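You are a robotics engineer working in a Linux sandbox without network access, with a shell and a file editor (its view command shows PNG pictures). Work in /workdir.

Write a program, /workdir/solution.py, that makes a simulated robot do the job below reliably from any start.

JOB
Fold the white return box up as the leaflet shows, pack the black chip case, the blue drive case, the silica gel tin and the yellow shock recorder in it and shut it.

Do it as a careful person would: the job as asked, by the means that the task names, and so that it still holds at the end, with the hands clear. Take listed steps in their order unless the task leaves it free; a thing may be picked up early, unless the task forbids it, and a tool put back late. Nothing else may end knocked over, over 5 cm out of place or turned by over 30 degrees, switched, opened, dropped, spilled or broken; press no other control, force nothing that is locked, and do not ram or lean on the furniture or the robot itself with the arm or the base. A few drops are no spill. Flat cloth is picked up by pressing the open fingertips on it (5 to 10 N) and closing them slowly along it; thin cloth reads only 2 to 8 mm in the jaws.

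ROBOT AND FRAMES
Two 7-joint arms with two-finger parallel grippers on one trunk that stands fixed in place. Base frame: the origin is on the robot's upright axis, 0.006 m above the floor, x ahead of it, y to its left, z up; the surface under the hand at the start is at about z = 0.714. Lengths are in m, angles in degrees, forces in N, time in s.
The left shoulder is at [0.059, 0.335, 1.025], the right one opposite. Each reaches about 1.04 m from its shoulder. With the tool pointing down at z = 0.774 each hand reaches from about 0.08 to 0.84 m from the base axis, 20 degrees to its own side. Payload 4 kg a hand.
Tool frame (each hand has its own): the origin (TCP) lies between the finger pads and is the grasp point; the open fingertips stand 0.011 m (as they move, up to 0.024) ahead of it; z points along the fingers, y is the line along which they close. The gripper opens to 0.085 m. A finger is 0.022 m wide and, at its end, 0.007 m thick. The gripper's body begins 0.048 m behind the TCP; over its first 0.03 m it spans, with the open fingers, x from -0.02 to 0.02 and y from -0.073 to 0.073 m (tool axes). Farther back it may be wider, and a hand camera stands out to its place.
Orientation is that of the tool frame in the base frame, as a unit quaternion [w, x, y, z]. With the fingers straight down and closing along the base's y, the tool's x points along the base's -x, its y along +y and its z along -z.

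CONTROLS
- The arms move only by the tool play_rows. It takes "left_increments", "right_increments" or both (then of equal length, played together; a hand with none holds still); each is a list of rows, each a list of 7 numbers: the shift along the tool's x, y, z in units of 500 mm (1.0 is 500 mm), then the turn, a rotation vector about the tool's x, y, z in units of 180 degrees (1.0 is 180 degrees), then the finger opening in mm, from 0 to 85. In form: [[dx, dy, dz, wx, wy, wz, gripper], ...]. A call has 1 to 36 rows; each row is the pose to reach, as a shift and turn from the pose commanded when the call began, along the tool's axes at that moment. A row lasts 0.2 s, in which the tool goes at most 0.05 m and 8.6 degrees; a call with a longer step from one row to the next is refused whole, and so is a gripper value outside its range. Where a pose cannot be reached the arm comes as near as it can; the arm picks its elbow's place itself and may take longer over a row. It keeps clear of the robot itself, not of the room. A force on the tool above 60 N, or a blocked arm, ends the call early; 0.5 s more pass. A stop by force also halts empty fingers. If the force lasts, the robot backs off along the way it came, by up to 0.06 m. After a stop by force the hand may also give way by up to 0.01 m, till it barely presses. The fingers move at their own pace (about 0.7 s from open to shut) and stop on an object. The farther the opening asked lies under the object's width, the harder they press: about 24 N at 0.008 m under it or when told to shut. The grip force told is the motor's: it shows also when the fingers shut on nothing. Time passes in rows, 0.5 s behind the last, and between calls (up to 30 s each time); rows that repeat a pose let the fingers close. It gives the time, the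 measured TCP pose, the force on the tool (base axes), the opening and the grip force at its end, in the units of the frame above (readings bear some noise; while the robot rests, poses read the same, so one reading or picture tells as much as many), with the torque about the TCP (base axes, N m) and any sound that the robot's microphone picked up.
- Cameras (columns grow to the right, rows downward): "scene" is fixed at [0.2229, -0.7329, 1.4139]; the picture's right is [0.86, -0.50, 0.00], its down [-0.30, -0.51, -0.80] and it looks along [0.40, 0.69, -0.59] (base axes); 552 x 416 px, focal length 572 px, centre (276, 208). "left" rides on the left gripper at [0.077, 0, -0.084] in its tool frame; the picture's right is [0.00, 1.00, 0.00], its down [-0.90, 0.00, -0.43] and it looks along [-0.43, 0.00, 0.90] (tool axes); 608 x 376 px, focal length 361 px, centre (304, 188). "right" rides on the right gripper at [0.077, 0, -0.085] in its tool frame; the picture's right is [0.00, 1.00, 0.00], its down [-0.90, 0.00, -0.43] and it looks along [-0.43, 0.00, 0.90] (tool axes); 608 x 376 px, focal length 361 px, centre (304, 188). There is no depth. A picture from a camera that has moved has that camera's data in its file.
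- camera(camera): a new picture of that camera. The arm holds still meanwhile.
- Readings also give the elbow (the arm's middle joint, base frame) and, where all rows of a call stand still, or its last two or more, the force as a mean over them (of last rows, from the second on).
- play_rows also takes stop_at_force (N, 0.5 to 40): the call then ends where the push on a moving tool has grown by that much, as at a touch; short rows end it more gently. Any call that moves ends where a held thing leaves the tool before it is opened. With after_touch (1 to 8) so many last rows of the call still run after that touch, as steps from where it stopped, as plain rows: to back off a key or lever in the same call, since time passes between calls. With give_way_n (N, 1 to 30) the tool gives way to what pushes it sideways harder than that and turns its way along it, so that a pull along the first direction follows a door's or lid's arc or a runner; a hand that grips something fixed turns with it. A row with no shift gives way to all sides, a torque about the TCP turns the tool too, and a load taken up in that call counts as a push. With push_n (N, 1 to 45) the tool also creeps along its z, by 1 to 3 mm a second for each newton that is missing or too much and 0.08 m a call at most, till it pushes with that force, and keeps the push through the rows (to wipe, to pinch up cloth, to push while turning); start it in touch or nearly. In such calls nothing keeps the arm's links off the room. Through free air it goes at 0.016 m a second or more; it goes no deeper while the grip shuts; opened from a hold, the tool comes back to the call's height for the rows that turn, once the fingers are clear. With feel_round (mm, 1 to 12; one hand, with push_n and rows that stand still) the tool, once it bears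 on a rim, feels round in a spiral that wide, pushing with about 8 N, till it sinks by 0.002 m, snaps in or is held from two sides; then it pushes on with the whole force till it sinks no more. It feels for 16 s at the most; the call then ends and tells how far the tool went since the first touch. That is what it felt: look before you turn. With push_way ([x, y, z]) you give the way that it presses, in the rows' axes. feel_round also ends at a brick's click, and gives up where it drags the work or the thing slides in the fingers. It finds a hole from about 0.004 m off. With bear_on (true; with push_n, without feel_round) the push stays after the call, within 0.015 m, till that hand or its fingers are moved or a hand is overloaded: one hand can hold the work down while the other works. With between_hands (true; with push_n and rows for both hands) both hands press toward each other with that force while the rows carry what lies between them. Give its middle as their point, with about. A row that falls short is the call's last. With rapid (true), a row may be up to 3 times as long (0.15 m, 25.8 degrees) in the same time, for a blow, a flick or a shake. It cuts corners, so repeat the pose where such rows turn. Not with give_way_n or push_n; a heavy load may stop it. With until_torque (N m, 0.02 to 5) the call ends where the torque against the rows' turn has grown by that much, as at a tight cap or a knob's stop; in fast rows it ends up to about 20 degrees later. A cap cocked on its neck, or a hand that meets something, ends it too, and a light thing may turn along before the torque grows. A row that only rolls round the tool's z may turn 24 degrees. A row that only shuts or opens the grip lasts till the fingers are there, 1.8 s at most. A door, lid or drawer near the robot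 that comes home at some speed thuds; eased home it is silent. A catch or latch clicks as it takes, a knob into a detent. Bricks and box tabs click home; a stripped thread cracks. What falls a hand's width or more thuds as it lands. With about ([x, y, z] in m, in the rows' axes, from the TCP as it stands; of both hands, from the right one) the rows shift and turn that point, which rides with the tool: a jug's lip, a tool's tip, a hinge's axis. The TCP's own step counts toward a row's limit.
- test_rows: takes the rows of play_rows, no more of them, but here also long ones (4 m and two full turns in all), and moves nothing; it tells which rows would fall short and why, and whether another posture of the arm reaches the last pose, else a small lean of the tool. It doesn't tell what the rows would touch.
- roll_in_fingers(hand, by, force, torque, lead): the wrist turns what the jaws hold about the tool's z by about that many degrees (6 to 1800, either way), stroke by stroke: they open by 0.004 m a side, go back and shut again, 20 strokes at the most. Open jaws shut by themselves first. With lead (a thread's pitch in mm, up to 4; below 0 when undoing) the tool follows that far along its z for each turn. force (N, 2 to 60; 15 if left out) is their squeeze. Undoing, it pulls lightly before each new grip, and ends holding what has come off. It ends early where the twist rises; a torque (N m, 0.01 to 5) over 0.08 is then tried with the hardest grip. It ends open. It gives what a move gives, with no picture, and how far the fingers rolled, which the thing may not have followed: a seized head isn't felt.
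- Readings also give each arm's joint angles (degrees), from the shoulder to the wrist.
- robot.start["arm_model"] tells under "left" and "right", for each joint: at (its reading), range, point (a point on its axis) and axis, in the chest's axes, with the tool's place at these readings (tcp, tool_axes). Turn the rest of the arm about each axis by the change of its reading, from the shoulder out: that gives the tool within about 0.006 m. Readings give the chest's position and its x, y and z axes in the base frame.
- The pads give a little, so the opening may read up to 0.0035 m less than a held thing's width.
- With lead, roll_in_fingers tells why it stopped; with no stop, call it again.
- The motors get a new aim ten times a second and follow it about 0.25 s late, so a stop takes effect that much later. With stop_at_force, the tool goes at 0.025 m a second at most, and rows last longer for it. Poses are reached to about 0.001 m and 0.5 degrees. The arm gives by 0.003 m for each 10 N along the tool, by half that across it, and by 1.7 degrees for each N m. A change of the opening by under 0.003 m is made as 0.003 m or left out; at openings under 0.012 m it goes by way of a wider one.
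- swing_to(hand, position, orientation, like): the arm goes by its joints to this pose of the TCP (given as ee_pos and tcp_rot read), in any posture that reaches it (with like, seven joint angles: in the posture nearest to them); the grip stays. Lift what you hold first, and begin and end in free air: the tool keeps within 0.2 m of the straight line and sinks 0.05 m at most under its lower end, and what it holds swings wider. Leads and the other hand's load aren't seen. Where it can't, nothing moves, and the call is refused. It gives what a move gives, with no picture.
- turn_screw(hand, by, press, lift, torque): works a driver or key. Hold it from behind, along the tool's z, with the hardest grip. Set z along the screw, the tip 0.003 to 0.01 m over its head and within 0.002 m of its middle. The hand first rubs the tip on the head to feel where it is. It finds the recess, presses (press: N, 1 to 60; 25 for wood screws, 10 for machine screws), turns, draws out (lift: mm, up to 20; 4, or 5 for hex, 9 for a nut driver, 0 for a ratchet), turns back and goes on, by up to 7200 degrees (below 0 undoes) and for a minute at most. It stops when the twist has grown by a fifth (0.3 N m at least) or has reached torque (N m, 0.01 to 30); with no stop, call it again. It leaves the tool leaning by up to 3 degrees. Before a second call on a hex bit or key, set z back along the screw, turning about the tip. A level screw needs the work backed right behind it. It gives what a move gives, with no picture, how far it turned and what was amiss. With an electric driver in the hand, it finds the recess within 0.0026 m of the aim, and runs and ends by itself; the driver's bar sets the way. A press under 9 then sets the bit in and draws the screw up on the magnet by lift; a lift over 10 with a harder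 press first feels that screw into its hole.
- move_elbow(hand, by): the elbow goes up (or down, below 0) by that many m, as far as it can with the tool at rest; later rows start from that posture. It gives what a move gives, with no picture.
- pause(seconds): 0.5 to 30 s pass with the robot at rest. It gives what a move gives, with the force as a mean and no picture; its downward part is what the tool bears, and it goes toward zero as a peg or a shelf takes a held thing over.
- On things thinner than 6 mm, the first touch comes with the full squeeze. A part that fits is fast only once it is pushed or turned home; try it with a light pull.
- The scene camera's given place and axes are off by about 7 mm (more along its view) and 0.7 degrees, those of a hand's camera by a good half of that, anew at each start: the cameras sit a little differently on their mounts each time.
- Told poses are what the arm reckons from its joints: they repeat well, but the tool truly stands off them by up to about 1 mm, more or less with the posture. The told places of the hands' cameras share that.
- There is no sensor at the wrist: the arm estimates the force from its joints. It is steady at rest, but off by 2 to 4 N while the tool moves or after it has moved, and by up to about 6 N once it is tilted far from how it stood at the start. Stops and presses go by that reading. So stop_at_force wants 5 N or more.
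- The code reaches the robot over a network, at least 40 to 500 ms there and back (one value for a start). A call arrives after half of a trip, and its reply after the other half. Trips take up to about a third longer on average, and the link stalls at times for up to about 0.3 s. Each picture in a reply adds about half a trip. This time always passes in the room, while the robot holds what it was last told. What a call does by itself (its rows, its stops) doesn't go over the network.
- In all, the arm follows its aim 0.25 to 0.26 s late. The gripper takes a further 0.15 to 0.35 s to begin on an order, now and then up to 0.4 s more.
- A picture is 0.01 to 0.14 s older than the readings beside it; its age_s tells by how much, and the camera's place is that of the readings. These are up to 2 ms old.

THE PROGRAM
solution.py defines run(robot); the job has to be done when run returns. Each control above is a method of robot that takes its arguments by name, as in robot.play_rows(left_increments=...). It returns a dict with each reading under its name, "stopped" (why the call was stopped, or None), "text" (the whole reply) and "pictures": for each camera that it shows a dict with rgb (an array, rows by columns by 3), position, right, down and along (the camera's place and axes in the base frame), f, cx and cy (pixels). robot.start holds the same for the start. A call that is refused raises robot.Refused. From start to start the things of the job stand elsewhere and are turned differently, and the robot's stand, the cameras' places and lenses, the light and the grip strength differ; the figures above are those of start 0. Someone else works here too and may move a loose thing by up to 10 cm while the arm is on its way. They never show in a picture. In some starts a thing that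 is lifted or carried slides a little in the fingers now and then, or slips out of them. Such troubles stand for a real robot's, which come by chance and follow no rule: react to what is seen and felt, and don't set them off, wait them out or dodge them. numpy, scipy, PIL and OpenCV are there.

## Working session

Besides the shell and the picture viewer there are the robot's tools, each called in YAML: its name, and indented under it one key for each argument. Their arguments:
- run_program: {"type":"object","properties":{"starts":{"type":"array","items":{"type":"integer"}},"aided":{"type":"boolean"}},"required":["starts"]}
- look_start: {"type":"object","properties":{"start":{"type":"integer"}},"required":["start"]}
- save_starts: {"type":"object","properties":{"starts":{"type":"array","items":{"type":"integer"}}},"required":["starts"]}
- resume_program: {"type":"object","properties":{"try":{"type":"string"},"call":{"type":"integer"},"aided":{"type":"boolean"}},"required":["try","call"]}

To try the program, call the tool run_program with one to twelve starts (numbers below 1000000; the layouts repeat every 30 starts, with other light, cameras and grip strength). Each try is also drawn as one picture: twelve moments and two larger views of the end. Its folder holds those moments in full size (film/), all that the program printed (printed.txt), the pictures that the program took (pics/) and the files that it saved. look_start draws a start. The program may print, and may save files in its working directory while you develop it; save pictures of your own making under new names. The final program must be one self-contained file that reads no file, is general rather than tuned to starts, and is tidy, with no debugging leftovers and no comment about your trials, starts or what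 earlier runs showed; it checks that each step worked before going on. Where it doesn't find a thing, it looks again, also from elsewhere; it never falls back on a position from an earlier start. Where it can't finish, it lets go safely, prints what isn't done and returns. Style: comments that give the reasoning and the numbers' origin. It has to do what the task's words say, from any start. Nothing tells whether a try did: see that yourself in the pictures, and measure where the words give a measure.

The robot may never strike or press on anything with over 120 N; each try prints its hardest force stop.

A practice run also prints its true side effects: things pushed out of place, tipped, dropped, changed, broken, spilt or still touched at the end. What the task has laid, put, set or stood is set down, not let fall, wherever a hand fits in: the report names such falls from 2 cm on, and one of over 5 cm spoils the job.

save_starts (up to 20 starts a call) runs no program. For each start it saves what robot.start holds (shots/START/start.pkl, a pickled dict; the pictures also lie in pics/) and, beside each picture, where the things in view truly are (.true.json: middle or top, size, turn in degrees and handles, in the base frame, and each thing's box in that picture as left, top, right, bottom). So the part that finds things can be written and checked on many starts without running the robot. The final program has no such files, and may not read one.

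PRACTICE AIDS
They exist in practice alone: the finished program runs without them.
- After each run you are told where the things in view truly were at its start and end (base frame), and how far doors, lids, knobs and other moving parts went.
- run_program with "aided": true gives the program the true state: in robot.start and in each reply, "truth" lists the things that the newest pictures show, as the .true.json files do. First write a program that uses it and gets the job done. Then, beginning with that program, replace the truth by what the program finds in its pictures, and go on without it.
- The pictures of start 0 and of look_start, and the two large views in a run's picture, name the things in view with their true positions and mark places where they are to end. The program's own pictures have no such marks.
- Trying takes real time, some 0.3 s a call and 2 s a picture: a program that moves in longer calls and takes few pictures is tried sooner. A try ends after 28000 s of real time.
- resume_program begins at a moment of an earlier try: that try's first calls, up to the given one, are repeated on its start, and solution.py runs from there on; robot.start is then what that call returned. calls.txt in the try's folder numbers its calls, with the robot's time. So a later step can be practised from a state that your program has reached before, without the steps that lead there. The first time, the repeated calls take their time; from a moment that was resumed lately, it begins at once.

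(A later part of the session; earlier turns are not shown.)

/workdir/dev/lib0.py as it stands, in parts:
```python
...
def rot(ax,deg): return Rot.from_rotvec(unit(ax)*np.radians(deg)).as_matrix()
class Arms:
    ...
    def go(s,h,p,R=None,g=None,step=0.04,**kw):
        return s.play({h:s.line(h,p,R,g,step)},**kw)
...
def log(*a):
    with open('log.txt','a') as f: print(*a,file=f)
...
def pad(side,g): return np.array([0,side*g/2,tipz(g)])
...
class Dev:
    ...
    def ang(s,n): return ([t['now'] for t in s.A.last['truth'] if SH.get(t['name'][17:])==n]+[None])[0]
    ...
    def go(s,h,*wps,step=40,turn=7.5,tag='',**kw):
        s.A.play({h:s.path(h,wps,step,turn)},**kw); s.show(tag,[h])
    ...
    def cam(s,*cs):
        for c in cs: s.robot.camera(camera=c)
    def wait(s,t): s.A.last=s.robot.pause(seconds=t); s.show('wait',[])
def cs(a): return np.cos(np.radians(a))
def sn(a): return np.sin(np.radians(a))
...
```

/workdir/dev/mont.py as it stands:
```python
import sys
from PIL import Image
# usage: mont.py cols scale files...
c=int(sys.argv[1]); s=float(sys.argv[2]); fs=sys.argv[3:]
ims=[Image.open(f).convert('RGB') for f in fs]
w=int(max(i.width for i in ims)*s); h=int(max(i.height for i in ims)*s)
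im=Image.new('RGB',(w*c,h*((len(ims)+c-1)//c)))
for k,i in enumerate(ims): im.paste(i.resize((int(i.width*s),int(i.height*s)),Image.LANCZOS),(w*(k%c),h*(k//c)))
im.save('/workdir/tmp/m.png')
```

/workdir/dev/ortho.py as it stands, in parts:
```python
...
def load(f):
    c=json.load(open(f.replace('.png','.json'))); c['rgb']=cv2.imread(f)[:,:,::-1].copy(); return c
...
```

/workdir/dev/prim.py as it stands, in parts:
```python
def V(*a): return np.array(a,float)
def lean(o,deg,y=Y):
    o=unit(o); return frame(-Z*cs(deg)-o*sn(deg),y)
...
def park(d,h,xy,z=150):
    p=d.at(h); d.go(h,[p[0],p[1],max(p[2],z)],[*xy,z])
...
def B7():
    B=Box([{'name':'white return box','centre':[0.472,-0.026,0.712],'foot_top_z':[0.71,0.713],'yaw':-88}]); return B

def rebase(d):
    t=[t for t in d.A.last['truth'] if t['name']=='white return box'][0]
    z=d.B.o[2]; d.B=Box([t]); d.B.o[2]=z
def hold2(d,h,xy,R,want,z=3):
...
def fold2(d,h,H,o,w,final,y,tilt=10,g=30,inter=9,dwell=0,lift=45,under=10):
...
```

```bash
cd /workdir; cat runs/030_start7/log.txt; python dev/mont.py 2 1 runs/030_start7/pics/*.png
```

```text
resume 201.3 201.3
203s  l:[-60.0 55.2 9.8] F[2 0 1] g70 box[0 0 2]0/0 LFE=90 RFE=90 IW=40 FW=88 WT=97 LS=90 RS=90 RBE=76 LBE=76  
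205s  l:[-62.0 55.6 9.9] F[1 -0 0] g52 box[1 -1 2]-1/0  
206s  l:[-68.0 54.8 7.8] F[2 -0 1] g42 box[-1 -2 2]-1/0 IW=45  
208s  l:[-74.1 55.6 7.8] F[2 -1 0] g28 box[0 0 3]0/0 IW=61  ['stopped in row 5 (left hand): the held thing left the tool; the commanded pose is now the measured one']
210s  r:[-40.1 -180.1 130.1] F[1 1 -1] g0  
211s  l:[-78.3 54.7 8.3] F[2 -1 1] g24 box[-2 0 3]0/1 IW=75 WT=88  
213s  l:[-80.8 54.6 8.1] F[0 -2 2] g20 box[-2 0 3]1/1 IW=88 WT=80  
214s  l:[-83.9 54.9 8.2] F[1 -1 -0] g12 box[-1 0 3]1/1 IW=106 WT=70  
217s wait box[-1 0 3]0/0 IW=108 FW=90  
219s  l:[-83.6 54.9 8.1] F[1 -1 -0] g40 box[-1 0 2]0/0  
220s  l:[-83.5 55.0 108.1] F[1 -1 2] g40  
223s wait  
226s  l:[230.0 24.4 18.3] F[2 -1 -1] g0  
228s hold l:[230.9 24.0 6.5] F[-3 3 15] g0 box[-0 -1 2]0/0  
229s hold l:[230.8 23.9 6.4] F[-3 4 22] g0  
230s hold l:[230.9 24.0 6.4] F[1 3 24] g0  
232s  r:[235.1 -144.9 9.7] F[1 0 0] g0 box[0 0 2]0/0  
234s scoop r:[234.6 -138.2 0.0] F[-1 -8 -0] g0  
236s lift r:[235.0 -127.3 15.0] F[-0 0 -0] g0  
237s lift r:[235.2 -118.7 27.3] F[-0 -1 -2] g0  
240s wait  
242s rest r:[234.4 -148.0 1.0] F[-0 1 0] g0  
```

View /workdir/tmp/m.png

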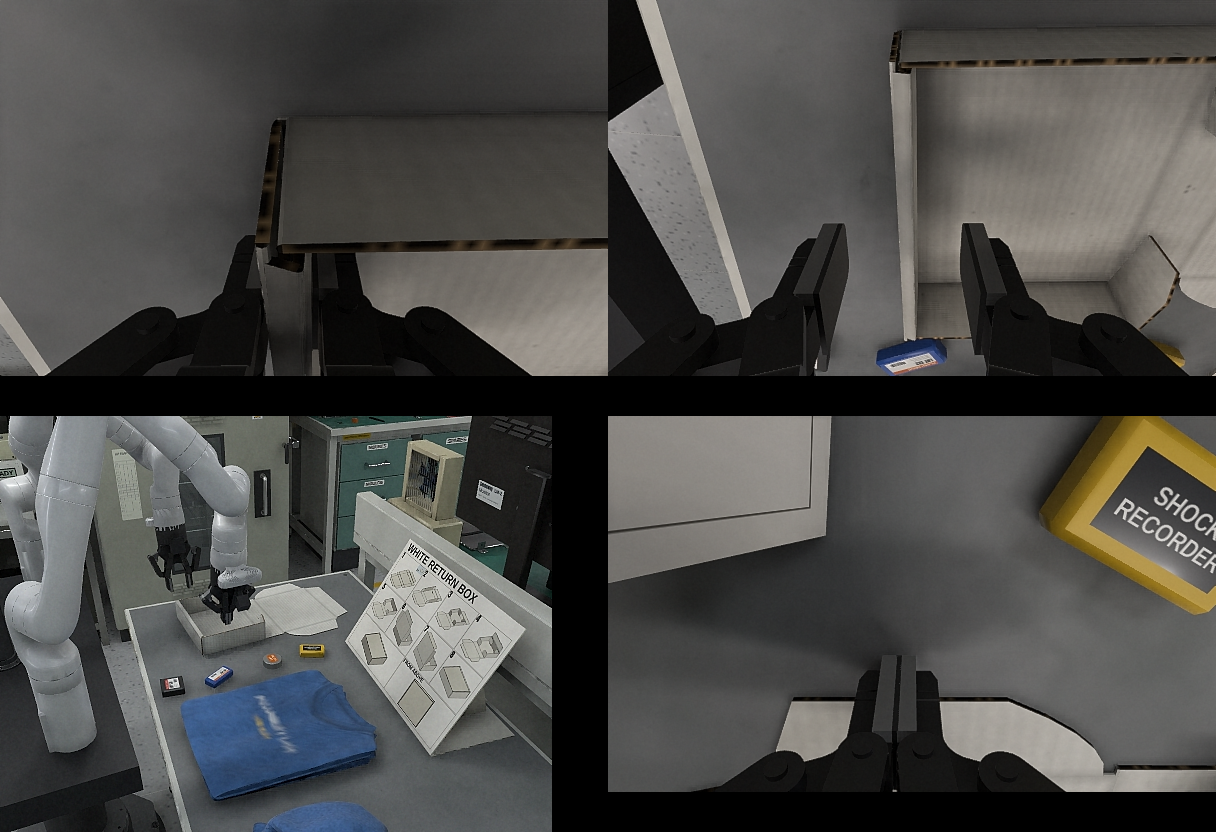

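```bash
cd /workdir; sed -n 86,104p runs/030_start7/calls.txt; cat > dev/e8.py <<'E'
def main(robot):
    d=Dev(robot,B7()); rebase(d)
    h='left'
    c=V(-82,0,80)
    d.go(h,(c,lean(Y,0,X),0,pad(0,0)),c,c,c,[-82,0,60])
    for z in (52,47,42,37):
        d.go(h,[-82,0,z],step=3); log([k for k in d.A.last if not k.startswith(('left_','right_'))])
    d.wait(5)
    d.go(h,[-82,0,70],step=5); d.wait(3)
    d.go(h,([-20,0,110],lean(X,25,X),85,pad(0,0))); d.cam('left')
    hold2(d,'left',(230,25),lean(Y,20,X),[0,4,30]); rebase(d)
    h='right'
    H=V(220,-96.7,1.5); o=-Y; w=43.8; inter=16
    u=lambda a:o*cs(a)+Z*sn(a)
    P=lambda a,r: H+r*u(a)
    T=lambda a: P(a,w)-8*u(max(a,90))-o*np.interp(a,[60,90],[5,0])
    d.go(h,(P(0,w+5)+88*Z,lean(o,0,-X),0,pad(0,0)+[-11,0,0]),P(0,w+5)+8*Z)
    d.cam('right')
    d.go(h,P(0,w+5)-3.5*Z,P(0,w-inter)-3.5*Z,step=4,tag='scoop')
    d.go(h,*[P(a,w-inter) for a in np.linspace(4,12,3)],tag='lift')
    d.go(h,*[P(a,w-inter) for a in np.linspace(18,30,3)],tag='lift')
    d.go(h,*[P(a,w-inter) for a in np.linspace(36,48,3)],tag='lift')
    d.go(h,P(30,w-3),P(20,w+3),P(15,w+8),P(0,w+8),step=10,tag='rest')
E
cat runs/030_start7/state.txt dev/lib0.py dev/prim.py dev/e8.py > solution.py
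```

```text
86 199.8 s play_rows
87 201.3 s play_rows
88 203.4 s play_rows
89 204.8 s play_rows
90 206.4 s play_rows
91 207.8 s play_rows
92 209.6 s play_rows
93 210.9 s play_rows
94 212.9 s play_rows
95 214.1 s play_rows
96 216.7 s pause
97 216.7 s camera
98 218.6 s play_rows
99 219.7 s play_rows
100 223.3 s pause
101 223.4 s camera
102 223.5 s camera
103 226.5 s play_rows
104 227.9 s play_rows
```

resume_program:
  try: "030_start7"
  call: 102
  aided: true

```text
start 7: the program ran to its end; ended at 259 s after 21 calls; force stops 0; side effects: rb box lid is still touched; picture: runs/031_start7/film.png
truly, at the start (base frame, m): white return box middle [0.472, -0.026, 0.712], turned -88.0 degrees; black chip case middle [0.285, -0.227, 0.719], turned 82.0 degrees; white return box inside top [0.474, -0.026, 0.713], turned -88.0 degrees; blue drive case middle [0.394, -0.236, 0.719], turned -150.0 degrees; silica gel tin middle [0.53, -0.228, 0.719], turned -90.0 degrees; yellow shock recorder middle [0.636, -0.23, 0.719], turned 154.0 degrees; folded blue t-shirt middle [0.446, -0.462, 0.74], turned -92.0 degrees; folded blue t-shirt middle [0.464, -0.458, 0.719], turned -95.0 degrees; white return box front wall middle [0.36, -0.03, 0.712], turned to -0.0 degrees (shut 90.0, open 0.0); white return box wall top middle [0.331, -0.031, 0.712], turned to -0.0 degrees (shut 90.0, open 0.0); white return box inner wall middle [0.302, -0.032, 0.712], turned to -0.0 degrees (shut 90.0, open 0.0); white return box left front ear middle [0.355, 0.097, 0.712], turned to -0.0 degrees (shut 90.0, open 0.0); white return box left side middle [0.467, 0.101, 0.712], turned to 0.0 degrees (shut 90.0, open 0.0); white return box right front ear middle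 [0.364, -0.157, 0.712], turned to -0.0 degrees (shut 90.0, open 0.0); return box leaflet middle [0.807, -0.439, 0.843], turned -96.0 degrees; white return box right side middle [0.476, -0.153, 0.712], turned to 0.0 degrees (shut 90.0, open 0.0)
truly, at the end (base frame, m): white return box middle [0.47, -0.022, 0.712], turned -88.0 degrees; black chip case middle [0.285, -0.227, 0.719], turned 82.0 degrees; white return box inside top [0.472, -0.022, 0.713], turned -88.0 degrees; blue drive case middle [0.394, -0.236, 0.719], turned -150.0 degrees; silica gel tin middle [0.53, -0.228, 0.719], turned -90.0 degrees; yellow shock recorder middle [0.636, -0.23, 0.719], turned 154.0 degrees; white return box lid middle [0.69, -0.013, 0.712], turned to 0.0 degrees (shut 90.0, open 0.0); white return box right lid wing middle [0.697, -0.13, 0.712], turned to 0.3 degrees (shut 90.0, open 0.0); white return box left lid wing middle [0.688, 0.104, 0.712], turned to 0.0 degrees (shut 90.0, open 0.0); white return box back wall middle [0.583, -0.017, 0.712], turned to -0.0 degrees (shut 90.0, open 0.0); white return box left back ear middle [0.558, 0.055, 0.737], turned to 75.7 degrees (shut 90.0, open 0.0); white return box right back ear middle [0.563, -0.092, 0.737], turned to 76.0 degrees (shut 90.0, open 0.0); white return box right side middle [0.474, -0.123, 0.738], turned to 90.0 degrees (shut 90.0, open 0.0); white return box left side middle [0.466, 0.08, 0.738], turned to 90.0 degrees (shut 90.0, open 0.0); return box leaflet middle [0.807, -0.439, 0.843], turned -96.0 degrees; white return box inner wall middle [0.392, -0.025, 0.74], turned to 106.3 degrees (shut 90.0, open 0.0)
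truly, parts that move: white return box front wall turns from 90 (shut) to 0 (open) degrees: -0 at the start, -0 to 90.5 on the way, 89.7 at the end; white return box wall top turns from 90 (shut) to 0 (open) degrees: -0 at the start, -0 to 97.2 on the way, 70.1 at the end; white return box inner wall turns from 90 (shut) to 0 (open) degrees: -0 at the start, -0 to 108.3 on the way, 106.3 at the end; white return box left front ear turns from 90 (shut) to 0 (open) degrees: -0 at the start, -0 to -0 on the way, -0 at the end; white return box left side turns from 90 (shut) to 0 (open) degrees: 0 at the start, 0 to 90.1 on the way, 90 at the end; white return box right front ear turns from 90 (shut) to 0 (open) degrees: -0 at the start, -0 to 90 on the way, 89.6 at the end; white return box right side turns from 90 (shut) to 0 (open) degrees: 0 at the start, 0 to 90 on the way, 90 at the end; white return box left back ear turns from 90 (shut) to 0 (open) degrees: 75.9 at the start, 75.7 to 75.9 on the way, 75.7 at the end
```

```bash
cd /workdir; cat runs/031_start7/log.txt; python dev/mont.py 2 1 runs/031_start7/pics/*.png
```

```text
resume 223.3 223.5
226s  l:[-82.2 0.2 60.1] F[1 1 2] g0 box[0 0 2]0/0 WT=70 IW=108 FW=90 RFE=90 LS=90 RS=90 LBE=76 RBE=76  
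227s  l:[-82.1 0.0 55.8] F[-0 3 9] g0  
['stopped', 'text', 't', "left joints allow a turn about the tool's z of", 'chest position', 'chest axes', 'truth', 'pictures']
228s  l:[-82.0 0.0 55.6] F[-2 5 18] g0  
['stopped', 'text', 't', "left joints allow a turn about the tool's z of", 'chest position', 'chest axes', 'truth', 'pictures']
229s  l:[-81.8 -0.0 55.5] F[-4 7 28] g0  
['stopped', 'text', 't', "left joints allow a turn about the tool's z of", 'chest position', 'chest axes', 'truth', 'pictures']
230s  l:[-81.3 0.0 55.3] F[-5 8 38] g0  
['stopped', 'text', 't', "left joints allow a turn about the tool's z of", 'chest position', 'chest axes', 'truth', 'pictures']
235s wait box[1 -0 2]0/0  
237s  l:[-82.2 0.3 69.8] F[1 2 1] g0  
241s wait  
242s  l:[-19.9 -0.3 109.9] F[1 -1 0] g83  
245s  l:[230.2 24.0 18.2] F[1 1 -0] g0  
246s hold l:[230.9 23.7 6.4] F[-3 3 16] g0 box[1 -1 2]0/0  
247s hold l:[230.9 23.7 6.3] F[-4 6 23] g0  
248s hold l:[230.9 23.6 6.3] F[0 5 25] g0  
251s  r:[219.3 -144.6 9.3] F[1 1 -1] g0 box[0 0 2]0/0  
253s scoop r:[219.7 -138.6 -0.4] F[-3 -15 6] g0  
254s lift r:[219.5 -138.0 3.6] F[0 -14 -1] g0 RW=5 IW=107  
256s lift r:[219.6 -136.3 11.1] F[0 -14 -4] g0 box[0 1 2]0/0 RW=15  
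257s lift r:[219.0 -114.2 22.0] F[-0 0 -1] g0 RW=0  
258s rest r:[219.5 -148.5 0.9] F[1 1 0] g0  
```

View /workdir/tmp/m.png

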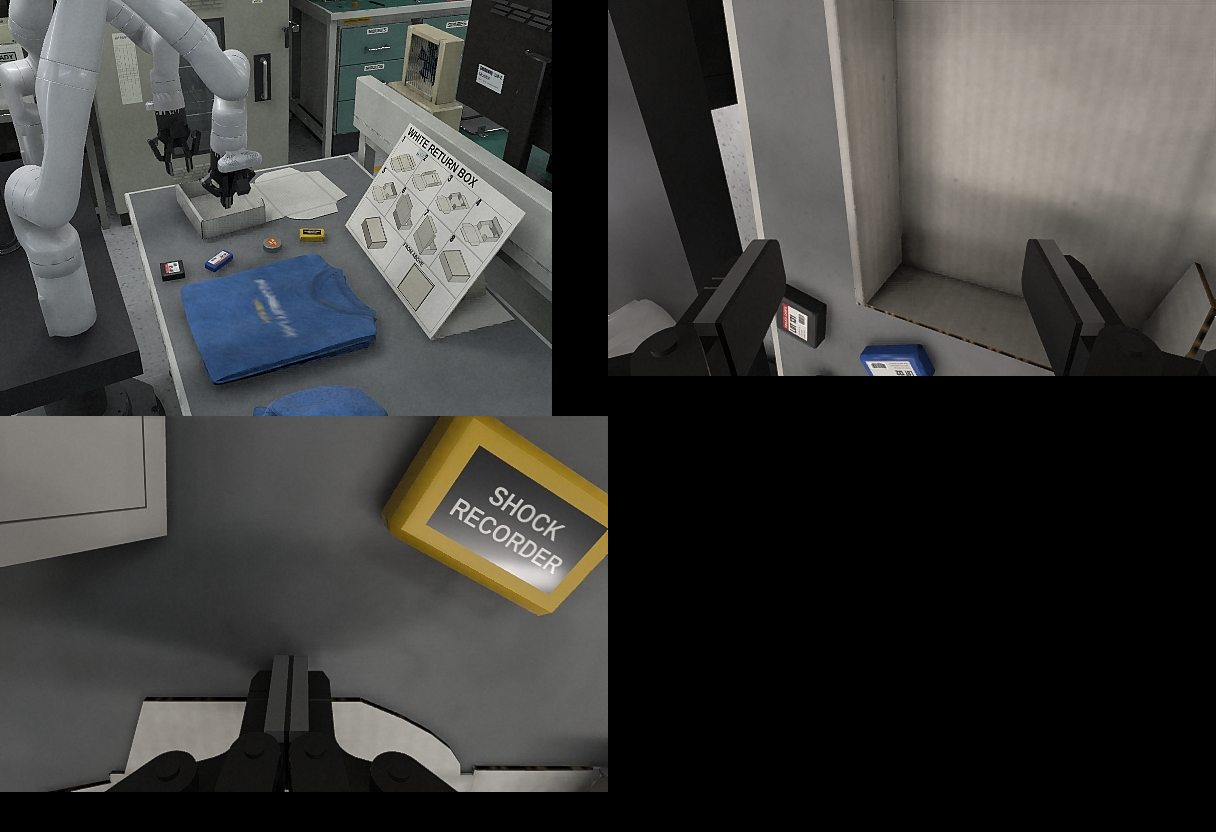

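```bash
cd /workdir; python - <<'E'
import pickle
s=pickle.load(open('shots/7/start.pkl','rb'))
for k,v in s.items():
    if k not in('pictures','text'): print(k,':',str(v)[:1500])
E
```

```text
stopped : None
t : 0.0
left_ee_pos : [0.3759, -0.0073, 0.9824]
left_tcp_rot : [0.0, 0.0, 1.0, 0.0]
left_wrist_force : [0.0, 0.0, 0.0]
left_torque : [0.0, 0.0, 0.0]
left_gripper_width : 0.0853
left_finger_force : 0.2
left_joint angles : [30.7, 26.1, -24.2, 87.3, 11.2, 69.0, 123.3]
left_elbow : [0.22, 0.2419, 1.4041]
right_ee_pos : [0.5232, -0.4252, 0.9532]
right_tcp_rot : [0.0, 0.0, 1.0, 0.0]
right_wrist_force : [0.0, 0.0, 0.0]
right_torque : [0.0, 0.0, 0.0]
right_gripper_width : 0.0853
right_finger_force : 0.0
right_joint angles : [22.9, 35.0, 57.0, 90.5, -30.6, 71.4, -140.6]
right_elbow : [0.2901, -0.2419, 1.3661]
chest position : [-0.0, 0.0001, 1.0247]
chest axes : [[1.0, 0.0004, 0.0], [-0.0004, 1.0, 0.0], [0.0, 0.0, 1.0]]
arm_model : {'left': {'at': [30.68, 26.13, -24.22, 87.3, 11.16, 68.97, 123.26], 'range': [[-175.0, 175.0], [-126.0, 126.0], [-175.0, 175.0], [2.0, 145.0], [-175.0, 175.0], [-117.0, 117.0], [-175.0, 175.0]], 'point': [[0.06, 0.33, -0.1284], [0.0627, 0.3346, 0.0], [0.1457, 0.2928, 0.1889], [0.2204, 0.2418, 0.3789], [0.3221, 0.0753, 0.3053], [0.3762, -0.0074, 0.2672], [0.3761, -0.0075, 0.0998]], 'axis': [[0.0, 0.0, -1.0], [0.5102, 0.86, 0.0], [0.3787, -0.2247, 0.8978], [0.782, 0.5965, -0.1806], [0.5122, -0.7803, -0.3589], [0.836, 0.5488, 0.0001], [0.0, 0.0001, -1.0]], 'slides': [False, False, False, False, False, False, False], 'tcp': [0.3761, -0.0075, -0.0423], 'tool_axes': [[-1.0, -0.0004, 0.0], [-0.0004, 1.0, 0.0001], [0.0, 0.0001, -1.0]]}, 'right': {'at': [22.91, 35.03, 57.0, 90.51, -30.56, 71.36, -140.64], 'range': [[-175.0, 175.0], [-126.0, 126.0], [-175.0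, 175.0], [2.0, 145.0], [-175.0, 175.0], [-117.0, 117.0], [-175.0, 175.0]], 'point': [[0.06, -0.33, -0.1284], [0.0621, -0.335, 0.0], [0.1758, -0.2938, 0.1723], [0.2897, -0.2419, 0.3415], [0.4451, -0.3622, 0.2717], [0.5228, -0.4257, 0.2378], [0.5229, -0.4255, 0.0704]], 'axis': [[0.0, 0.0, 1.0], [-0.3893, 0.9211, 0.0], [-0.5288, -0.2235, -0.8188], [0.4205, 0.769, -0.4815], [-0.7325, 0.6009, 0.3199], [0.6343, 0.7731, 0.0003], [0.0, -0.0004, 1.0]], 'slides': [False, False, False, False, False, False, False], 'tcp': [0.5229, -0.4255, -0.0717], 'tool_axes': [[-1.0, 0.0001, 0.0], [0.0001, 1.0, 0.0004], [0.0, 0.0004, -1.0]]}}
```

```bash
cd /workdir; cat > dev/e8.py <<'E'
def main(robot):
    d=Dev(robot,B7()); rebase(d)
    h='left'
    for g,z in [(40,10),(20,10),(8,10),(4,10),(0,10)]:
        c=V(-83,55,z)
        d.go(h,(c,None,g,pad(0,g)),c,c,step=15); log([d.ang(n) for n in('FW','WT','IW')],d.A.last['left_finger_force'],d.A.last['left_gripper_width'])
    d.wait(2); log([d.ang(n) for n in('FW','WT','IW')])
    for z in (5,0):
        d.go(h,[-83,55,z],step=3); log([d.ang(n) for n in('FW','WT','IW')],d.A.last['left_finger_force'],d.A.last['left_gripper_width'])
    d.go(h,[-83,55,9],step=3)
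    c=V(-82,-55,62)
    d.go('right',(c+40*Z,None,0,pad(0,0)),c)
    for z in (52,47,42):
        d.go('right',[-82,-55,z],step=3); log([d.ang(n) for n in('FW','WT','IW')])
    d.go('right',c); park(d,'right',(0,-200))
    c=V(-83,55,9)
    d.go(h,(c,None,40),c,c,c)
    d.go(h,c+100*Z); d.wait(5); log([d.ang(n) for n in('FW','WT','IW')])
    d.cam('left','scene')
E
cat runs/030_start7/state.txt dev/lib0.py dev/prim.py dev/e8.py > solution.py
```

```text
(no output)
```

resume_program:
  try: "030_start7"
  call: 102
  aided: true

```text
start 7: the program ran to its end; ended at 255 s after 20 calls; force stops 0; side effects: none; picture: runs/032_start7/film.png
truly, at the start (base frame, m): white return box middle [0.472, -0.026, 0.712], turned -88.0 degrees; black chip case middle [0.285, -0.227, 0.719], turned 82.0 degrees; white return box inside top [0.474, -0.026, 0.713], turned -88.0 degrees; blue drive case middle [0.394, -0.236, 0.719], turned -150.0 degrees; silica gel tin middle [0.53, -0.228, 0.719], turned -90.0 degrees; yellow shock recorder middle [0.636, -0.23, 0.719], turned 154.0 degrees; folded blue t-shirt middle [0.446, -0.462, 0.74], turned -92.0 degrees; folded blue t-shirt middle [0.464, -0.458, 0.719], turned -95.0 degrees; white return box front wall middle [0.36, -0.03, 0.712], turned to -0.0 degrees (shut 90.0, open 0.0); white return box wall top middle [0.331, -0.031, 0.712], turned to -0.0 degrees (shut 90.0, open 0.0); white return box inner wall middle [0.302, -0.032, 0.712], turned to -0.0 degrees (shut 90.0, open 0.0); white return box left front ear middle [0.355, 0.097, 0.712], turned to -0.0 degrees (shut 90.0, open 0.0); white return box left side middle [0.467, 0.101, 0.712], turned to 0.0 degrees (shut 90.0, open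 0.0); white return box right front ear middle [0.364, -0.157, 0.712], turned to -0.0 degrees (shut 90.0, open 0.0); return box leaflet middle [0.807, -0.439, 0.843], turned -96.0 degrees; white return box right side middle [0.476, -0.153, 0.712], turned to 0.0 degrees (shut 90.0, open 0.0)
truly, at the end (base frame, m): white return box middle [0.469, -0.023, 0.712], turned -88.0 degrees; black chip case middle [0.285, -0.227, 0.719], turned 82.0 degrees; white return box inside top [0.471, -0.023, 0.713], turned -88.0 degrees; blue drive case middle [0.394, -0.236, 0.719], turned -150.0 degrees; silica gel tin middle [0.53, -0.228, 0.719], turned -90.0 degrees; yellow shock recorder middle [0.636, -0.23, 0.719], turned 154.0 degrees; white return box wall top middle [0.385, -0.026, 0.763], turned to 80.9 degrees (shut 90.0, open 0.0); white return box left front ear middle [0.383, 0.046, 0.737], turned to 89.6 degrees (shut 90.0, open 0.0); white return box inner wall middle [0.389, -0.026, 0.739], turned to 98.2 degrees (shut 90.0, open 0.0); white return box front wall middle [0.382, -0.026, 0.738], turned to 89.5 degrees (shut 90.0, open 0.0); white return box left side middle [0.466, 0.078, 0.738], turned to 90.0 degrees (shut 90.0, open 0.0); white return box right side middle [0.472, -0.125, 0.738], turned to 90.0 degrees (shut 90.0, open 0.0); white return box left back ear middle [0.557, 0.054, 0.737], turned to 75.7 degrees (shut 90.0, open 0.0); white return box right back ear middle [0.562, -0.094, 0.737], turned to 76.0 degrees (shut 90.0, open 0.0); white return box back wall middle [0.581, -0.019, 0.712], turned to 0.0 degrees (shut 90.0, open 0.0); folded blue t-shirt middle [0.446, -0.462, 0.74], turned -92.0 degrees
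truly, parts that move: white return box front wall turns from 90 (shut) to 0 (open) degrees: -0 at the start, -0 to 90.3 on the way, 89.5 at the end; white return box wall top turns from 90 (shut) to 0 (open) degrees: -0 at the start, -0 to 81 on the way, 80.9 at the end; white return box inner wall turns from 90 (shut) to 0 (open) degrees: -0 at the start, -0 to 109.5 on the way, 98.2 at the end; white return box left front ear turns from 90 (shut) to 0 (open) degrees: -0 at the start, -0 to 89.8 on the way, 89.6 at the end; white return box left side turns from 90 (shut) to 0 (open) degrees: 0 at the start, 0 to 90 on the way, 90 at the end; white return box right front ear turns from 90 (shut) to 0 (open) degrees: -0 at the start, -0 to -0 on the way, -0 at the end; white return box right side turns from 90 (shut) to 0 (open) degrees: 0 at the start, 0 to 90 on the way, 90 at the end; white return box left back ear turns from 90 (shut) to 0 (open) degrees: 75.7 at the start, 75.7 to 75.7 on the way, 75.7 at the end
```

```bash
cd /workdir; cat runs/032_start7/log.txt; tail -3 runs/032_start7/calls.txt
```

```text
resume 223.3 223.5
226s  l:[-83.4 54.5 10.2] F[0 1 2] g40 box[0 0 2]0/0 LFE=90 IW=108 FW=90 WT=70 LS=90 RS=90 LBE=76 RBE=76  
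[89.8, 69.8, 108.2] 0.1 0.0403
227s  l:[-82.5 55.5 10.5] F[1 0 1] g20  
[89.8, 69.8, 108.2] 0.0 0.0204
229s  l:[-82.5 55.5 10.4] F[1 0 1] g11  
[89.8, 69.7, 108.4] 10.4 0.0107
230s  l:[-82.6 55.5 10.3] F[1 1 2] g9 box[1 -1 2]0/0  
[90.0, 70.7, 109.5] 19.2 0.0092
231s  l:[-82.6 55.5 10.2] F[1 0 2] g9  
[90.0, 70.7, 109.4] 19.5 0.0092
234s wait box[-0 -1 2]0/0  
[90.0, 70.8, 109.3]
235s  l:[-82.5 55.5 10.2] F[-1 2 13] g9 box[1 -1 2]0/0  
[89.9, 71.1, 109.0] 19.6 0.0092
236s  l:[-82.7 55.3 9.0] F[-2 5 22] g9 IW=101 WT=79  
[89.7, 79.0, 101.4] 20.0 0.0092
238s  l:[-83.0 54.9 9.0] F[1 0 2] g9 box[-0 -1 2]0/0  
239s  r:[-82.9 -54.3 62.1] F[-0 1 0] g0  
240s  r:[-82.3 -54.8 56.8] F[-2 -1 12] g0  
[89.8, 80.0, 100.5]
242s  r:[-82.0 -54.8 56.6] F[-4 -2 24] g0  ['heard: click, click']
[90.1, 80.0, 100.4]
243s  r:[-81.8 -54.8 56.4] F[-6 -3 33] g0  
[90.3, 80.4, 100.1]
243s  r:[-82.2 -54.7 61.4] F[-0 2 -2] g0 IW=100 WT=81  
246s  r:[-0.1 -199.8 149.8] F[0 1 -0] g0  
248s  l:[-83.0 55.0 9.2] F[1 0 1] g40  
250s  l:[-83.2 55.3 108.8] F[1 -1 0] g40  
255s wait  
[89.5, 80.9, 98.2]
120 255.1 s pause
121 255.2 s camera
122 255.3 s camera
```

```bash
cd /workdir; cat > dev/e9.py <<'E'
def main(robot):
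    d=Dev(robot,B7()); rebase(d)
    c=V(-82,-20,62)
    d.go('right',(c+40*Z,lean(Y,0,-X),0,pad(0,0)),c)
    for z in (50,44):
        d.go('right',[-81,-20,z],step=3); log([d.ang(n) for n in('FW','WT','IW')])
    d.wait(3)
    d.go('right',c); park(d,'right',(100,-200)); log([d.ang(n) for n in('FW','WT','IW')])
    hold2(d,'left',(230,25),lean(Y,22,X),[0,4,30]); d.cam('scene','left'); rebase(d)
    fold2(d,'right',(225,-96.7),-Y,43.8,163,Y,dwell=10,under=8,lift=48)
    d.cam('right','left')
    park(d,'right',(100,-200)); park(d,'left',(150,200))
    hold2(d,'right',(230,-25),lean(-Y,22,-X),[0,-4,30]); d.cam('scene','right'); rebase(d)
    d.go('left',*[([150,200,150],rot(Z,a)@D) for a in (180,90,0)])
    fold2(d,'left',(225,96.7),Y,43.8,163,Y,dwell=10,under=8,lift=48)
    d.cam('right','left')
    park(d,'left',(200,200))
    hold2(d,'right',(265,-50),lean(-Y-X,22,-X),[-6,0,30]); d.cam('scene','right'); rebase(d)
    fold2(d,'left',(300.8,50),X,42.2,100,-X,dwell=3,under=8,lift=48)
    d.cam('right','left','scene')
E
cat runs/032_start7/state.txt dev/lib0.py dev/prim.py dev/e9.py > solution.py
```

```text
(no output)
```

resume_program:
  try: "032_start7"
  call: 122
  aided: true

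```text
start 7: the program ran to its end; ended at 362 s after 50 calls; force stops 0; side effects: rb box lid is still touched; picture: runs/033_start7/film.png
truly, at the start (base frame, m): white return box middle [0.472, -0.026, 0.712], turned -88.0 degrees; black chip case middle [0.285, -0.227, 0.719], turned 82.0 degrees; white return box inside top [0.474, -0.026, 0.713], turned -88.0 degrees; blue drive case middle [0.394, -0.236, 0.719], turned -150.0 degrees; silica gel tin middle [0.53, -0.228, 0.719], turned -90.0 degrees; yellow shock recorder middle [0.636, -0.23, 0.719], turned 154.0 degrees; folded blue t-shirt middle [0.446, -0.462, 0.74], turned -92.0 degrees; folded blue t-shirt middle [0.464, -0.458, 0.719], turned -95.0 degrees; white return box front wall middle [0.36, -0.03, 0.712], turned to -0.0 degrees (shut 90.0, open 0.0); white return box wall top middle [0.331, -0.031, 0.712], turned to -0.0 degrees (shut 90.0, open 0.0); white return box inner wall middle [0.302, -0.032, 0.712], turned to -0.0 degrees (shut 90.0, open 0.0); white return box left front ear middle [0.355, 0.097, 0.712], turned to -0.0 degrees (shut 90.0, open 0.0); white return box left side middle [0.467, 0.101, 0.712], turned to 0.0 degrees (shut 90.0, open 0.0); white return box right front ear middle [0.364, -0.157, 0.712], turned to -0.0 degrees (shut 90.0, open 0.0); return box leaflet middle [0.807, -0.439, 0.843], turned -96.0 degrees; white return box right side middle [0.476, -0.153, 0.712], turned to 0.0 degrees (shut 90.0, open 0.0)
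truly, at the end (base frame, m): white return box middle [0.469, -0.023, 0.712], turned -88.0 degrees; black chip case middle [0.285, -0.227, 0.719], turned 82.0 degrees; white return box inside top [0.471, -0.023, 0.713], turned -88.0 degrees; blue drive case middle [0.394, -0.236, 0.719], turned -150.0 degrees; silica gel tin middle [0.53, -0.228, 0.719], turned -90.0 degrees; yellow shock recorder middle [0.636, -0.23, 0.719], turned 154.0 degrees; white return box lid middle [0.688, -0.015, 0.712], turned to 0.0 degrees (shut 90.0, open 0.0); white return box right lid wing middle [0.696, -0.131, 0.712], turned to 0.1 degrees (shut 90.0, open 0.0); white return box lid flap middle [0.791, -0.011, 0.712], turned to 0.1 degrees (shut 90.0, open 0.0); white return box left lid wing middle [0.687, 0.102, 0.712], turned to 0.0 degrees (shut 90.0, open 0.0); white return box back wall middle [0.581, -0.019, 0.712], turned to -0.0 degrees (shut 90.0, open 0.0); white return box right back ear middle [0.562, -0.093, 0.737], turned to 75.9 degrees (shut 90.0, open 0.0); white return box left back ear middle [0.557, 0.054, 0.737], turned to 75.6 degrees (shut 90.0, open 0.0); white return box right side middle [0.473, -0.124, 0.738], turned to 90.0 degrees (shut 90.0, open 0.0); white return box left side middle [0.465, 0.079, 0.738], turned to 90.0 degrees (shut 90.0, open 0.0); white return box wall top middle [0.386, -0.026, 0.763], turned to 86.0 degrees (shut 90.0, open 0.0)
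truly, parts that move: white return box front wall turns from 90 (shut) to 0 (open) degrees: -0 at the start, -0 to 90.5 on the way, 89.5 at the end; white return box wall top turns from 90 (shut) to 0 (open) degrees: -0 at the start, -0 to 86 on the way, 86 at the end; white return box inner wall turns from 90 (shut) to 0 (open) degrees: -0 at the start, -0 to 109.5 on the way, 93.1 at the end; white return box left front ear turns from 90 (shut) to 0 (open) degrees: -0 at the start, -0 to 90 on the way, 89.6 at the end; white return box left side turns from 90 (shut) to 0 (open) degrees: 0 at the start, 0 to 90 on the way, 90 at the end; white return box right front ear turns from 90 (shut) to 0 (open) degrees: -0 at the start, -0 to -0 on the way, -0 at the end; white return box right side turns from 90 (shut) to 0 (open) degrees: 0 at the start, 0 to 90 on the way, 90 at the end; white return box left back ear turns from 90 (shut) to 0 (open) degrees: 75.7 at the start, 75.6 to 75.7 on the way, 75.6 at the end
```

```bash
cd /workdir; cat runs/033_start7/log.txt; tail -3 runs/033_start7/calls.txt
cat > dev/lay.py <<'E'
import json,glob,numpy as np
def things(s):
    th={}
    for f in glob.glob(f'/workdir/shots/{s}/pics/*.true.json'):
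        for t in json.load(open(f))['things']:
            n=t['name']
            if n.startswith('folded'): n+=str(round(t['centre'][2],2))+str(round(t['centre'][0],2))
            th[n]=t
    return th
if __name__=='__main__':
  for s in range(30):
    th=things(s); b=th['white return box']; o=np.array(b['centre'][:2]); a=(b['yaw']+90+180)%360-180; c,sn=np.cos(np.radians(a)),np.sin(np.radians(a)); R=np.array([[c,-sn],[sn,c]])
    L=lambda n:(np.round(R.T@(np.array(th[n]['centre'][:2])-o)*1000).astype(int).tolist() if n in th else None)
    d=lambda x,y:'%.2f/%.2f'%tuple(np.linalg.norm(o+R@[x/1e3,y/1e3]-[0.06,k*0.335]) for k in(1,-1))
    print(s,o,int(a),'flap',d(343,0),'LW',d(225,140),'RW',d(225,-140),'lid',d(225,0),'base',d(0,0),'leaf',L('return box leaflet'),int(th['return box leaflet']['yaw']+90-a) if 'return box leaflet' in th else '',*[L(n) for n in('black chip case','blue drive case','silica gel tin','yellow shock recorder')])
E
python dev/lay.py
```

```text
resume 255.1 255.3
258s  r:[-82.2 -20.1 62.3] F[-1 1 -1] g0 box[0 0 2]0/0 WT=81 IW=98 FW=90 LFE=90 RS=90 LS=90 RBE=76 LBE=76  
260s  r:[-80.6 -20.3 54.3] F[-2 -0 9] g0  
[90.0, 80.9, 98.2]
261s  r:[-80.1 -20.2 53.8] F[-4 -3 20] g0 WT=86 IW=94  
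[90.5, 85.7, 93.5]
264s wait  
265s  r:[-81.9 -19.7 62.2] F[-1 -0 -2] g0  
268s  r:[99.6 -199.6 149.3] F[1 1 -0] g0  
[89.4, 86.0, 93.1]
271s  l:[230.3 25.0 19.1] F[0 -1 1] g0  
272s hold l:[231.5 23.2 6.8] F[-5 3 15] g0 box[1 -1 2]0/0  
273s hold l:[231.5 23.2 6.7] F[-3 3 24] g0  
274s hold l:[231.5 23.3 6.7] F[-1 4 27] g0  
278s  r:[224.9 -145.5 9.8] F[0 1 1] g30 box[0 0 2]0/0  
280s scoop r:[224.6 -138.8 1.1] F[-2 -9 2] g31  
282s lift r:[224.8 -120.0 28.1] F[-0 -0 -1] g30  
284s rest r:[224.7 -147.9 1.5] F[1 0 1] g30  
286s  r:[224.6 -98.9 37.3] F[1 -0 -0] g30  
289s  r:[224.3 -62.2 12.2] F[-0 -0 1] g30 box[1 -0 2]0/0  
299s wait  
302s done r:[224.7 -123.1 59.7] F[-0 1 -1] g30  
305s  r:[100.5 -200.1 150.2] F[0 2 -1] g30  
308s  l:[150.5 199.3 150.0] F[0 1 -1] g0 box[-2 1 2]0/0  
312s  r:[231.2 -24.9 18.1] F[1 0 -0] g0  
314s hold r:[231.8 -23.1 6.4] F[-6 -2 16] g0 box[-1 1 2]0/0  
315s hold r:[231.9 -23.1 6.3] F[-1 -4 20] g0  
315s hold r:[231.7 -23.1 6.2] F[-1 -4 26] g0  
325s  l:[150.2 199.2 149.4] F[-0 -1 2] g0 box[0 0 2]0/0  
326s  l:[225.5 144.1 9.4] F[2 -2 -0] g30  
328s scoop l:[225.7 138.8 1.4] F[-1 8 3] g31  
331s lift l:[225.0 118.9 26.7] F[2 0 -2] g30  
333s rest l:[224.7 148.3 1.6] F[1 -1 1] g30  
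336s  l:[224.6 98.3 37.0] F[1 1 -1] g30  
338s  l:[224.2 61.7 11.0] F[0 -0 1] g30  
349s wait  
351s done l:[224.3 123.2 58.7] F[1 -0 -0] g30  
353s  l:[199.2 198.6 150.7] F[1 1 -1] g30  
356s  r:[264.7 -48.7 18.5] F[1 0 -1] g0 box[-2 0 2]0/0  
357s hold r:[266.6 -48.8 5.7] F[-4 -1 13] g0 box[-1 0 2]0/0  
358s hold r:[267.8 -48.4 5.5] F[-9 -2 22] g0 box[0 0 2]0/0  
359s hold r:[267.7 -48.4 5.4] F[-7 -1 24] g0  
OUT OF REACH ['left hand out of reach, approached as far as the arm can: row 8 (row 8: joint 4 at its end (1 is at the shoulder); short by 0.005 m and 2.0 degrees)']
170 359.1 s camera
171 359.2 s camera
172 361.9 s play_rows
0 [0.49  0.116] 20 flap 0.76/0.94 LW 0.59/0.89 RW 0.74/0.80 lid 0.66/0.83 base 0.48/0.62 leaf None  [-262, -60] [-163, -140] [-80, -189] [19, -222]
1 [0.486 0.1  ] 14 flap 0.77/0.92 LW 0.61/0.87 RW 0.75/0.76 lid 0.67/0.81 base 0.49/0.61 leaf None  [-192, -160] [-86, -189] [168, -156] [84, -188]
2 [0.455 0.093] -18 flap 0.80/0.79 LW 0.68/0.82 RW 0.72/0.61 lid 0.68/0.71 base 0.46/0.58 leaf None  [-74, -212] [16, -203] [132, -192] [196, -182]
3 [0.45  0.243] -10 flap 0.74/0.89 LW 0.64/0.93 RW 0.65/0.71 lid 0.63/0.82 base 0.40/0.70 leaf None  [-114, -288] [-33, -232] [48, -204] [217, -206]
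4 [0.531 0.104] -5 flap 0.85/0.91 LW 0.72/0.90 RW 0.79/0.74 lid 0.74/0.81 base 0.52/0.64 leaf None  [-125, -227] [-16, -225] [137, -212] [220, -207]
5 [0.5   0.042] 55 flap 0.64/0.92 LW 0.46/0.79 RW 0.71/0.84 lid 0.58/0.80 base 0.53/0.58 leaf None  [-143, -204] [-15, -213] [83, -285] [212, -200]
6 [0.568 0.093] -9 flap 0.90/0.93 LW 0.76/0.92 RW 0.82/0.75 lid 0.78/0.83 base 0.56/0.66 leaf [321, -403] -2 [-219, -142] [128, -194] [-107, -232] [8, -211]
7 [ 0.472 -0.026] 2 flap 0.83/0.82 LW 0.67/0.78 RW 0.81/0.67 lid 0.73/0.71 base 0.55/0.52 leaf [320, -424] -8 [-194, -194] [-85, -207] [51, -204] [157, -210]
8 [ 0.539 -0.033] 5 flap 0.89/0.89 LW 0.72/0.83 RW 0.87/0.74 lid 0.78/0.77 base 0.60/0.57 leaf None  [-297, 8] [-218, -162] [-56, -198] [38, -210]
9 [0.556 0.113] -2 flap 0.87/0.95 LW 0.73/0.93 RW 0.81/0.78 lid 0.76/0.84 base 0.54/0.67 leaf None  [-213, -153] [-200, -228] [-86, -245] [101, -219]
10 [0.543 0.109] -11 flap 0.87/0.90 LW 0.74/0.91 RW 0.79/0.73 lid 0.75/0.81 base 0.53/0.66 leaf None  [-124, -246] [-43, -249] [73, -240] [-175, -165]
11 [0.575 0.105] 26 flap 0.83/1.01 LW 0.66/0.93 RW 0.82/0.88 lid 0.73/0.90 base 0.56/0.68 leaf None  [-296, -124] [-254, -63] [-50, -196] [43, -275]
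12 [0.55  0.095] 40 flap 0.75/0.99 LW 0.57/0.89 RW 0.78/0.89 lid 0.67/0.88 base 0.55/0.65 leaf None  [-192, -169] [-130, -204] [9, -230] [118, -300]
13 [ 0.502 -0.002] 61 flap 0.61/0.88 LW 0.43/0.74 RW 0.70/0.82 lid 0.57/0.76 base 0.56/0.55 leaf None  [-105, -230] [-14, -240] [81, -253] [183, -252]
14 [0.39  0.091] -10 flap 0.73/0.76 LW 0.59/0.78 RW 0.67/0.58 lid 0.62/0.67 base 0.41/0.54 leaf None  [17, -264] [240, -167] [333, -109] [122, -210]
15 [0.623 0.098] 66 flap 0.71/1.02 LW 0.53/0.87 RW 0.79/0.97 lid 0.66/0.91 base 0.61/0.71 leaf None  [-224, -139] [-133, -193] [-43, -201] [54, -208]
16 [0.498 0.075] 21 flap 0.77/0.93 LW 0.60/0.86 RW 0.76/0.79 lid 0.67/0.81 base 0.51/0.60 leaf None  [51, -196] [-49, -198] [224, -208] [141, -202]
17 [0.47  0.129] 12 flap 0.76/0.92 LW 0.60/0.88 RW 0.72/0.76 lid 0.65/0.81 base 0.46/0.62 leaf None  [-112, -218] [-19, -256] [74, -229] [147, -223]
18 [0.419 0.103] 11 flap 0.72/0.86 LW 0.56/0.83 RW 0.69/0.70 lid 0.61/0.75 base 0.43/0.57 leaf None  [-48, -223] [43, -212] [133, -243] [224, -191]
19 [0.563 0.111] 25 flap 0.82/1.01 LW 0.65/0.93 RW 0.81/0.87 lid 0.72/0.89 base 0.55/0.67 leaf None  [-177, -205] [-75, -234] [13, -216] [138, -221]
20 [0.566 0.117] 39 flap 0.77/1.02 LW 0.59/0.92 RW 0.79/0.91 lid 0.69/0.90 base 0.55/0.68 leaf None  [-176, -205] [37, -250] [-51, -222] [123, -267]
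21 [0.452 0.122] 25 flap 0.71/0.93 LW 0.54/0.87 RW 0.70/0.78 lid 0.61/0.81 base 0.45/0.60 leaf None  [-218, -160] [-115, -208] [132, -310] [59, -277]
22 [0.4  0.24] 24 flap 0.65/0.97 LW 0.50/0.93 RW 0.62/0.81 lid 0.55/0.86 base 0.35/0.67 leaf None  [-33, -214] [255, -207] [58, -217] [176, -220]
23 [0.451 0.092] 2 flap 0.77/0.86 LW 0.62/0.84 RW 0.73/0.69 lid 0.66/0.75 base 0.46/0.58 leaf None  [-46, -217] [90, -229] [-124, -202] [180, -195]
24 [0.544 0.075] 67 flap 0.62/0.95 LW 0.44/0.80 RW 0.71/0.90 lid 0.57/0.84 base 0.55/0.63 leaf None  [-207, -167] [-93, -191] [-24, -206] [101, -215]
25 [0.47  0.092] 25 flap 0.73/0.92 LW 0.56/0.85 RW 0.73/0.78 lid 0.63/0.81 base 0.48/0.59 leaf None  [-162, -219] [-61, -210] [83, -241] [204, -208]
26 [0.409 0.083] 17 flap 0.69/0.85 LW 0.53/0.81 RW 0.68/0.70 lid 0.59/0.74 base 0.43/0.54 leaf None  [-134, -203] [-19, -223] [73, -239] [177, -232]
27 [0.543 0.144] 33 flap 0.77/1.02 LW 0.60/0.93 RW 0.77/0.89 lid 0.68/0.90 base 0.52/0.68 leaf None  [-260, -91] [-182, -154] [-59, -212] [16, -252]
28 [0.506 0.147] 15 flap 0.78/0.96 LW 0.63/0.92 RW 0.75/0.81 lid 0.68/0.86 base 0.48/0.66 leaf None  [-192, -145] [-70, -199] [63, -235] [136, -263]
29 [0.486 0.04 ] 66 flap 0.57/0.89 LW 0.39/0.75 RW 0.66/0.83 lid 0.53/0.78 base 0.52/0.57 leaf None  [-46, -213] [-124, -215] [-187, -134] [175, -230]
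```

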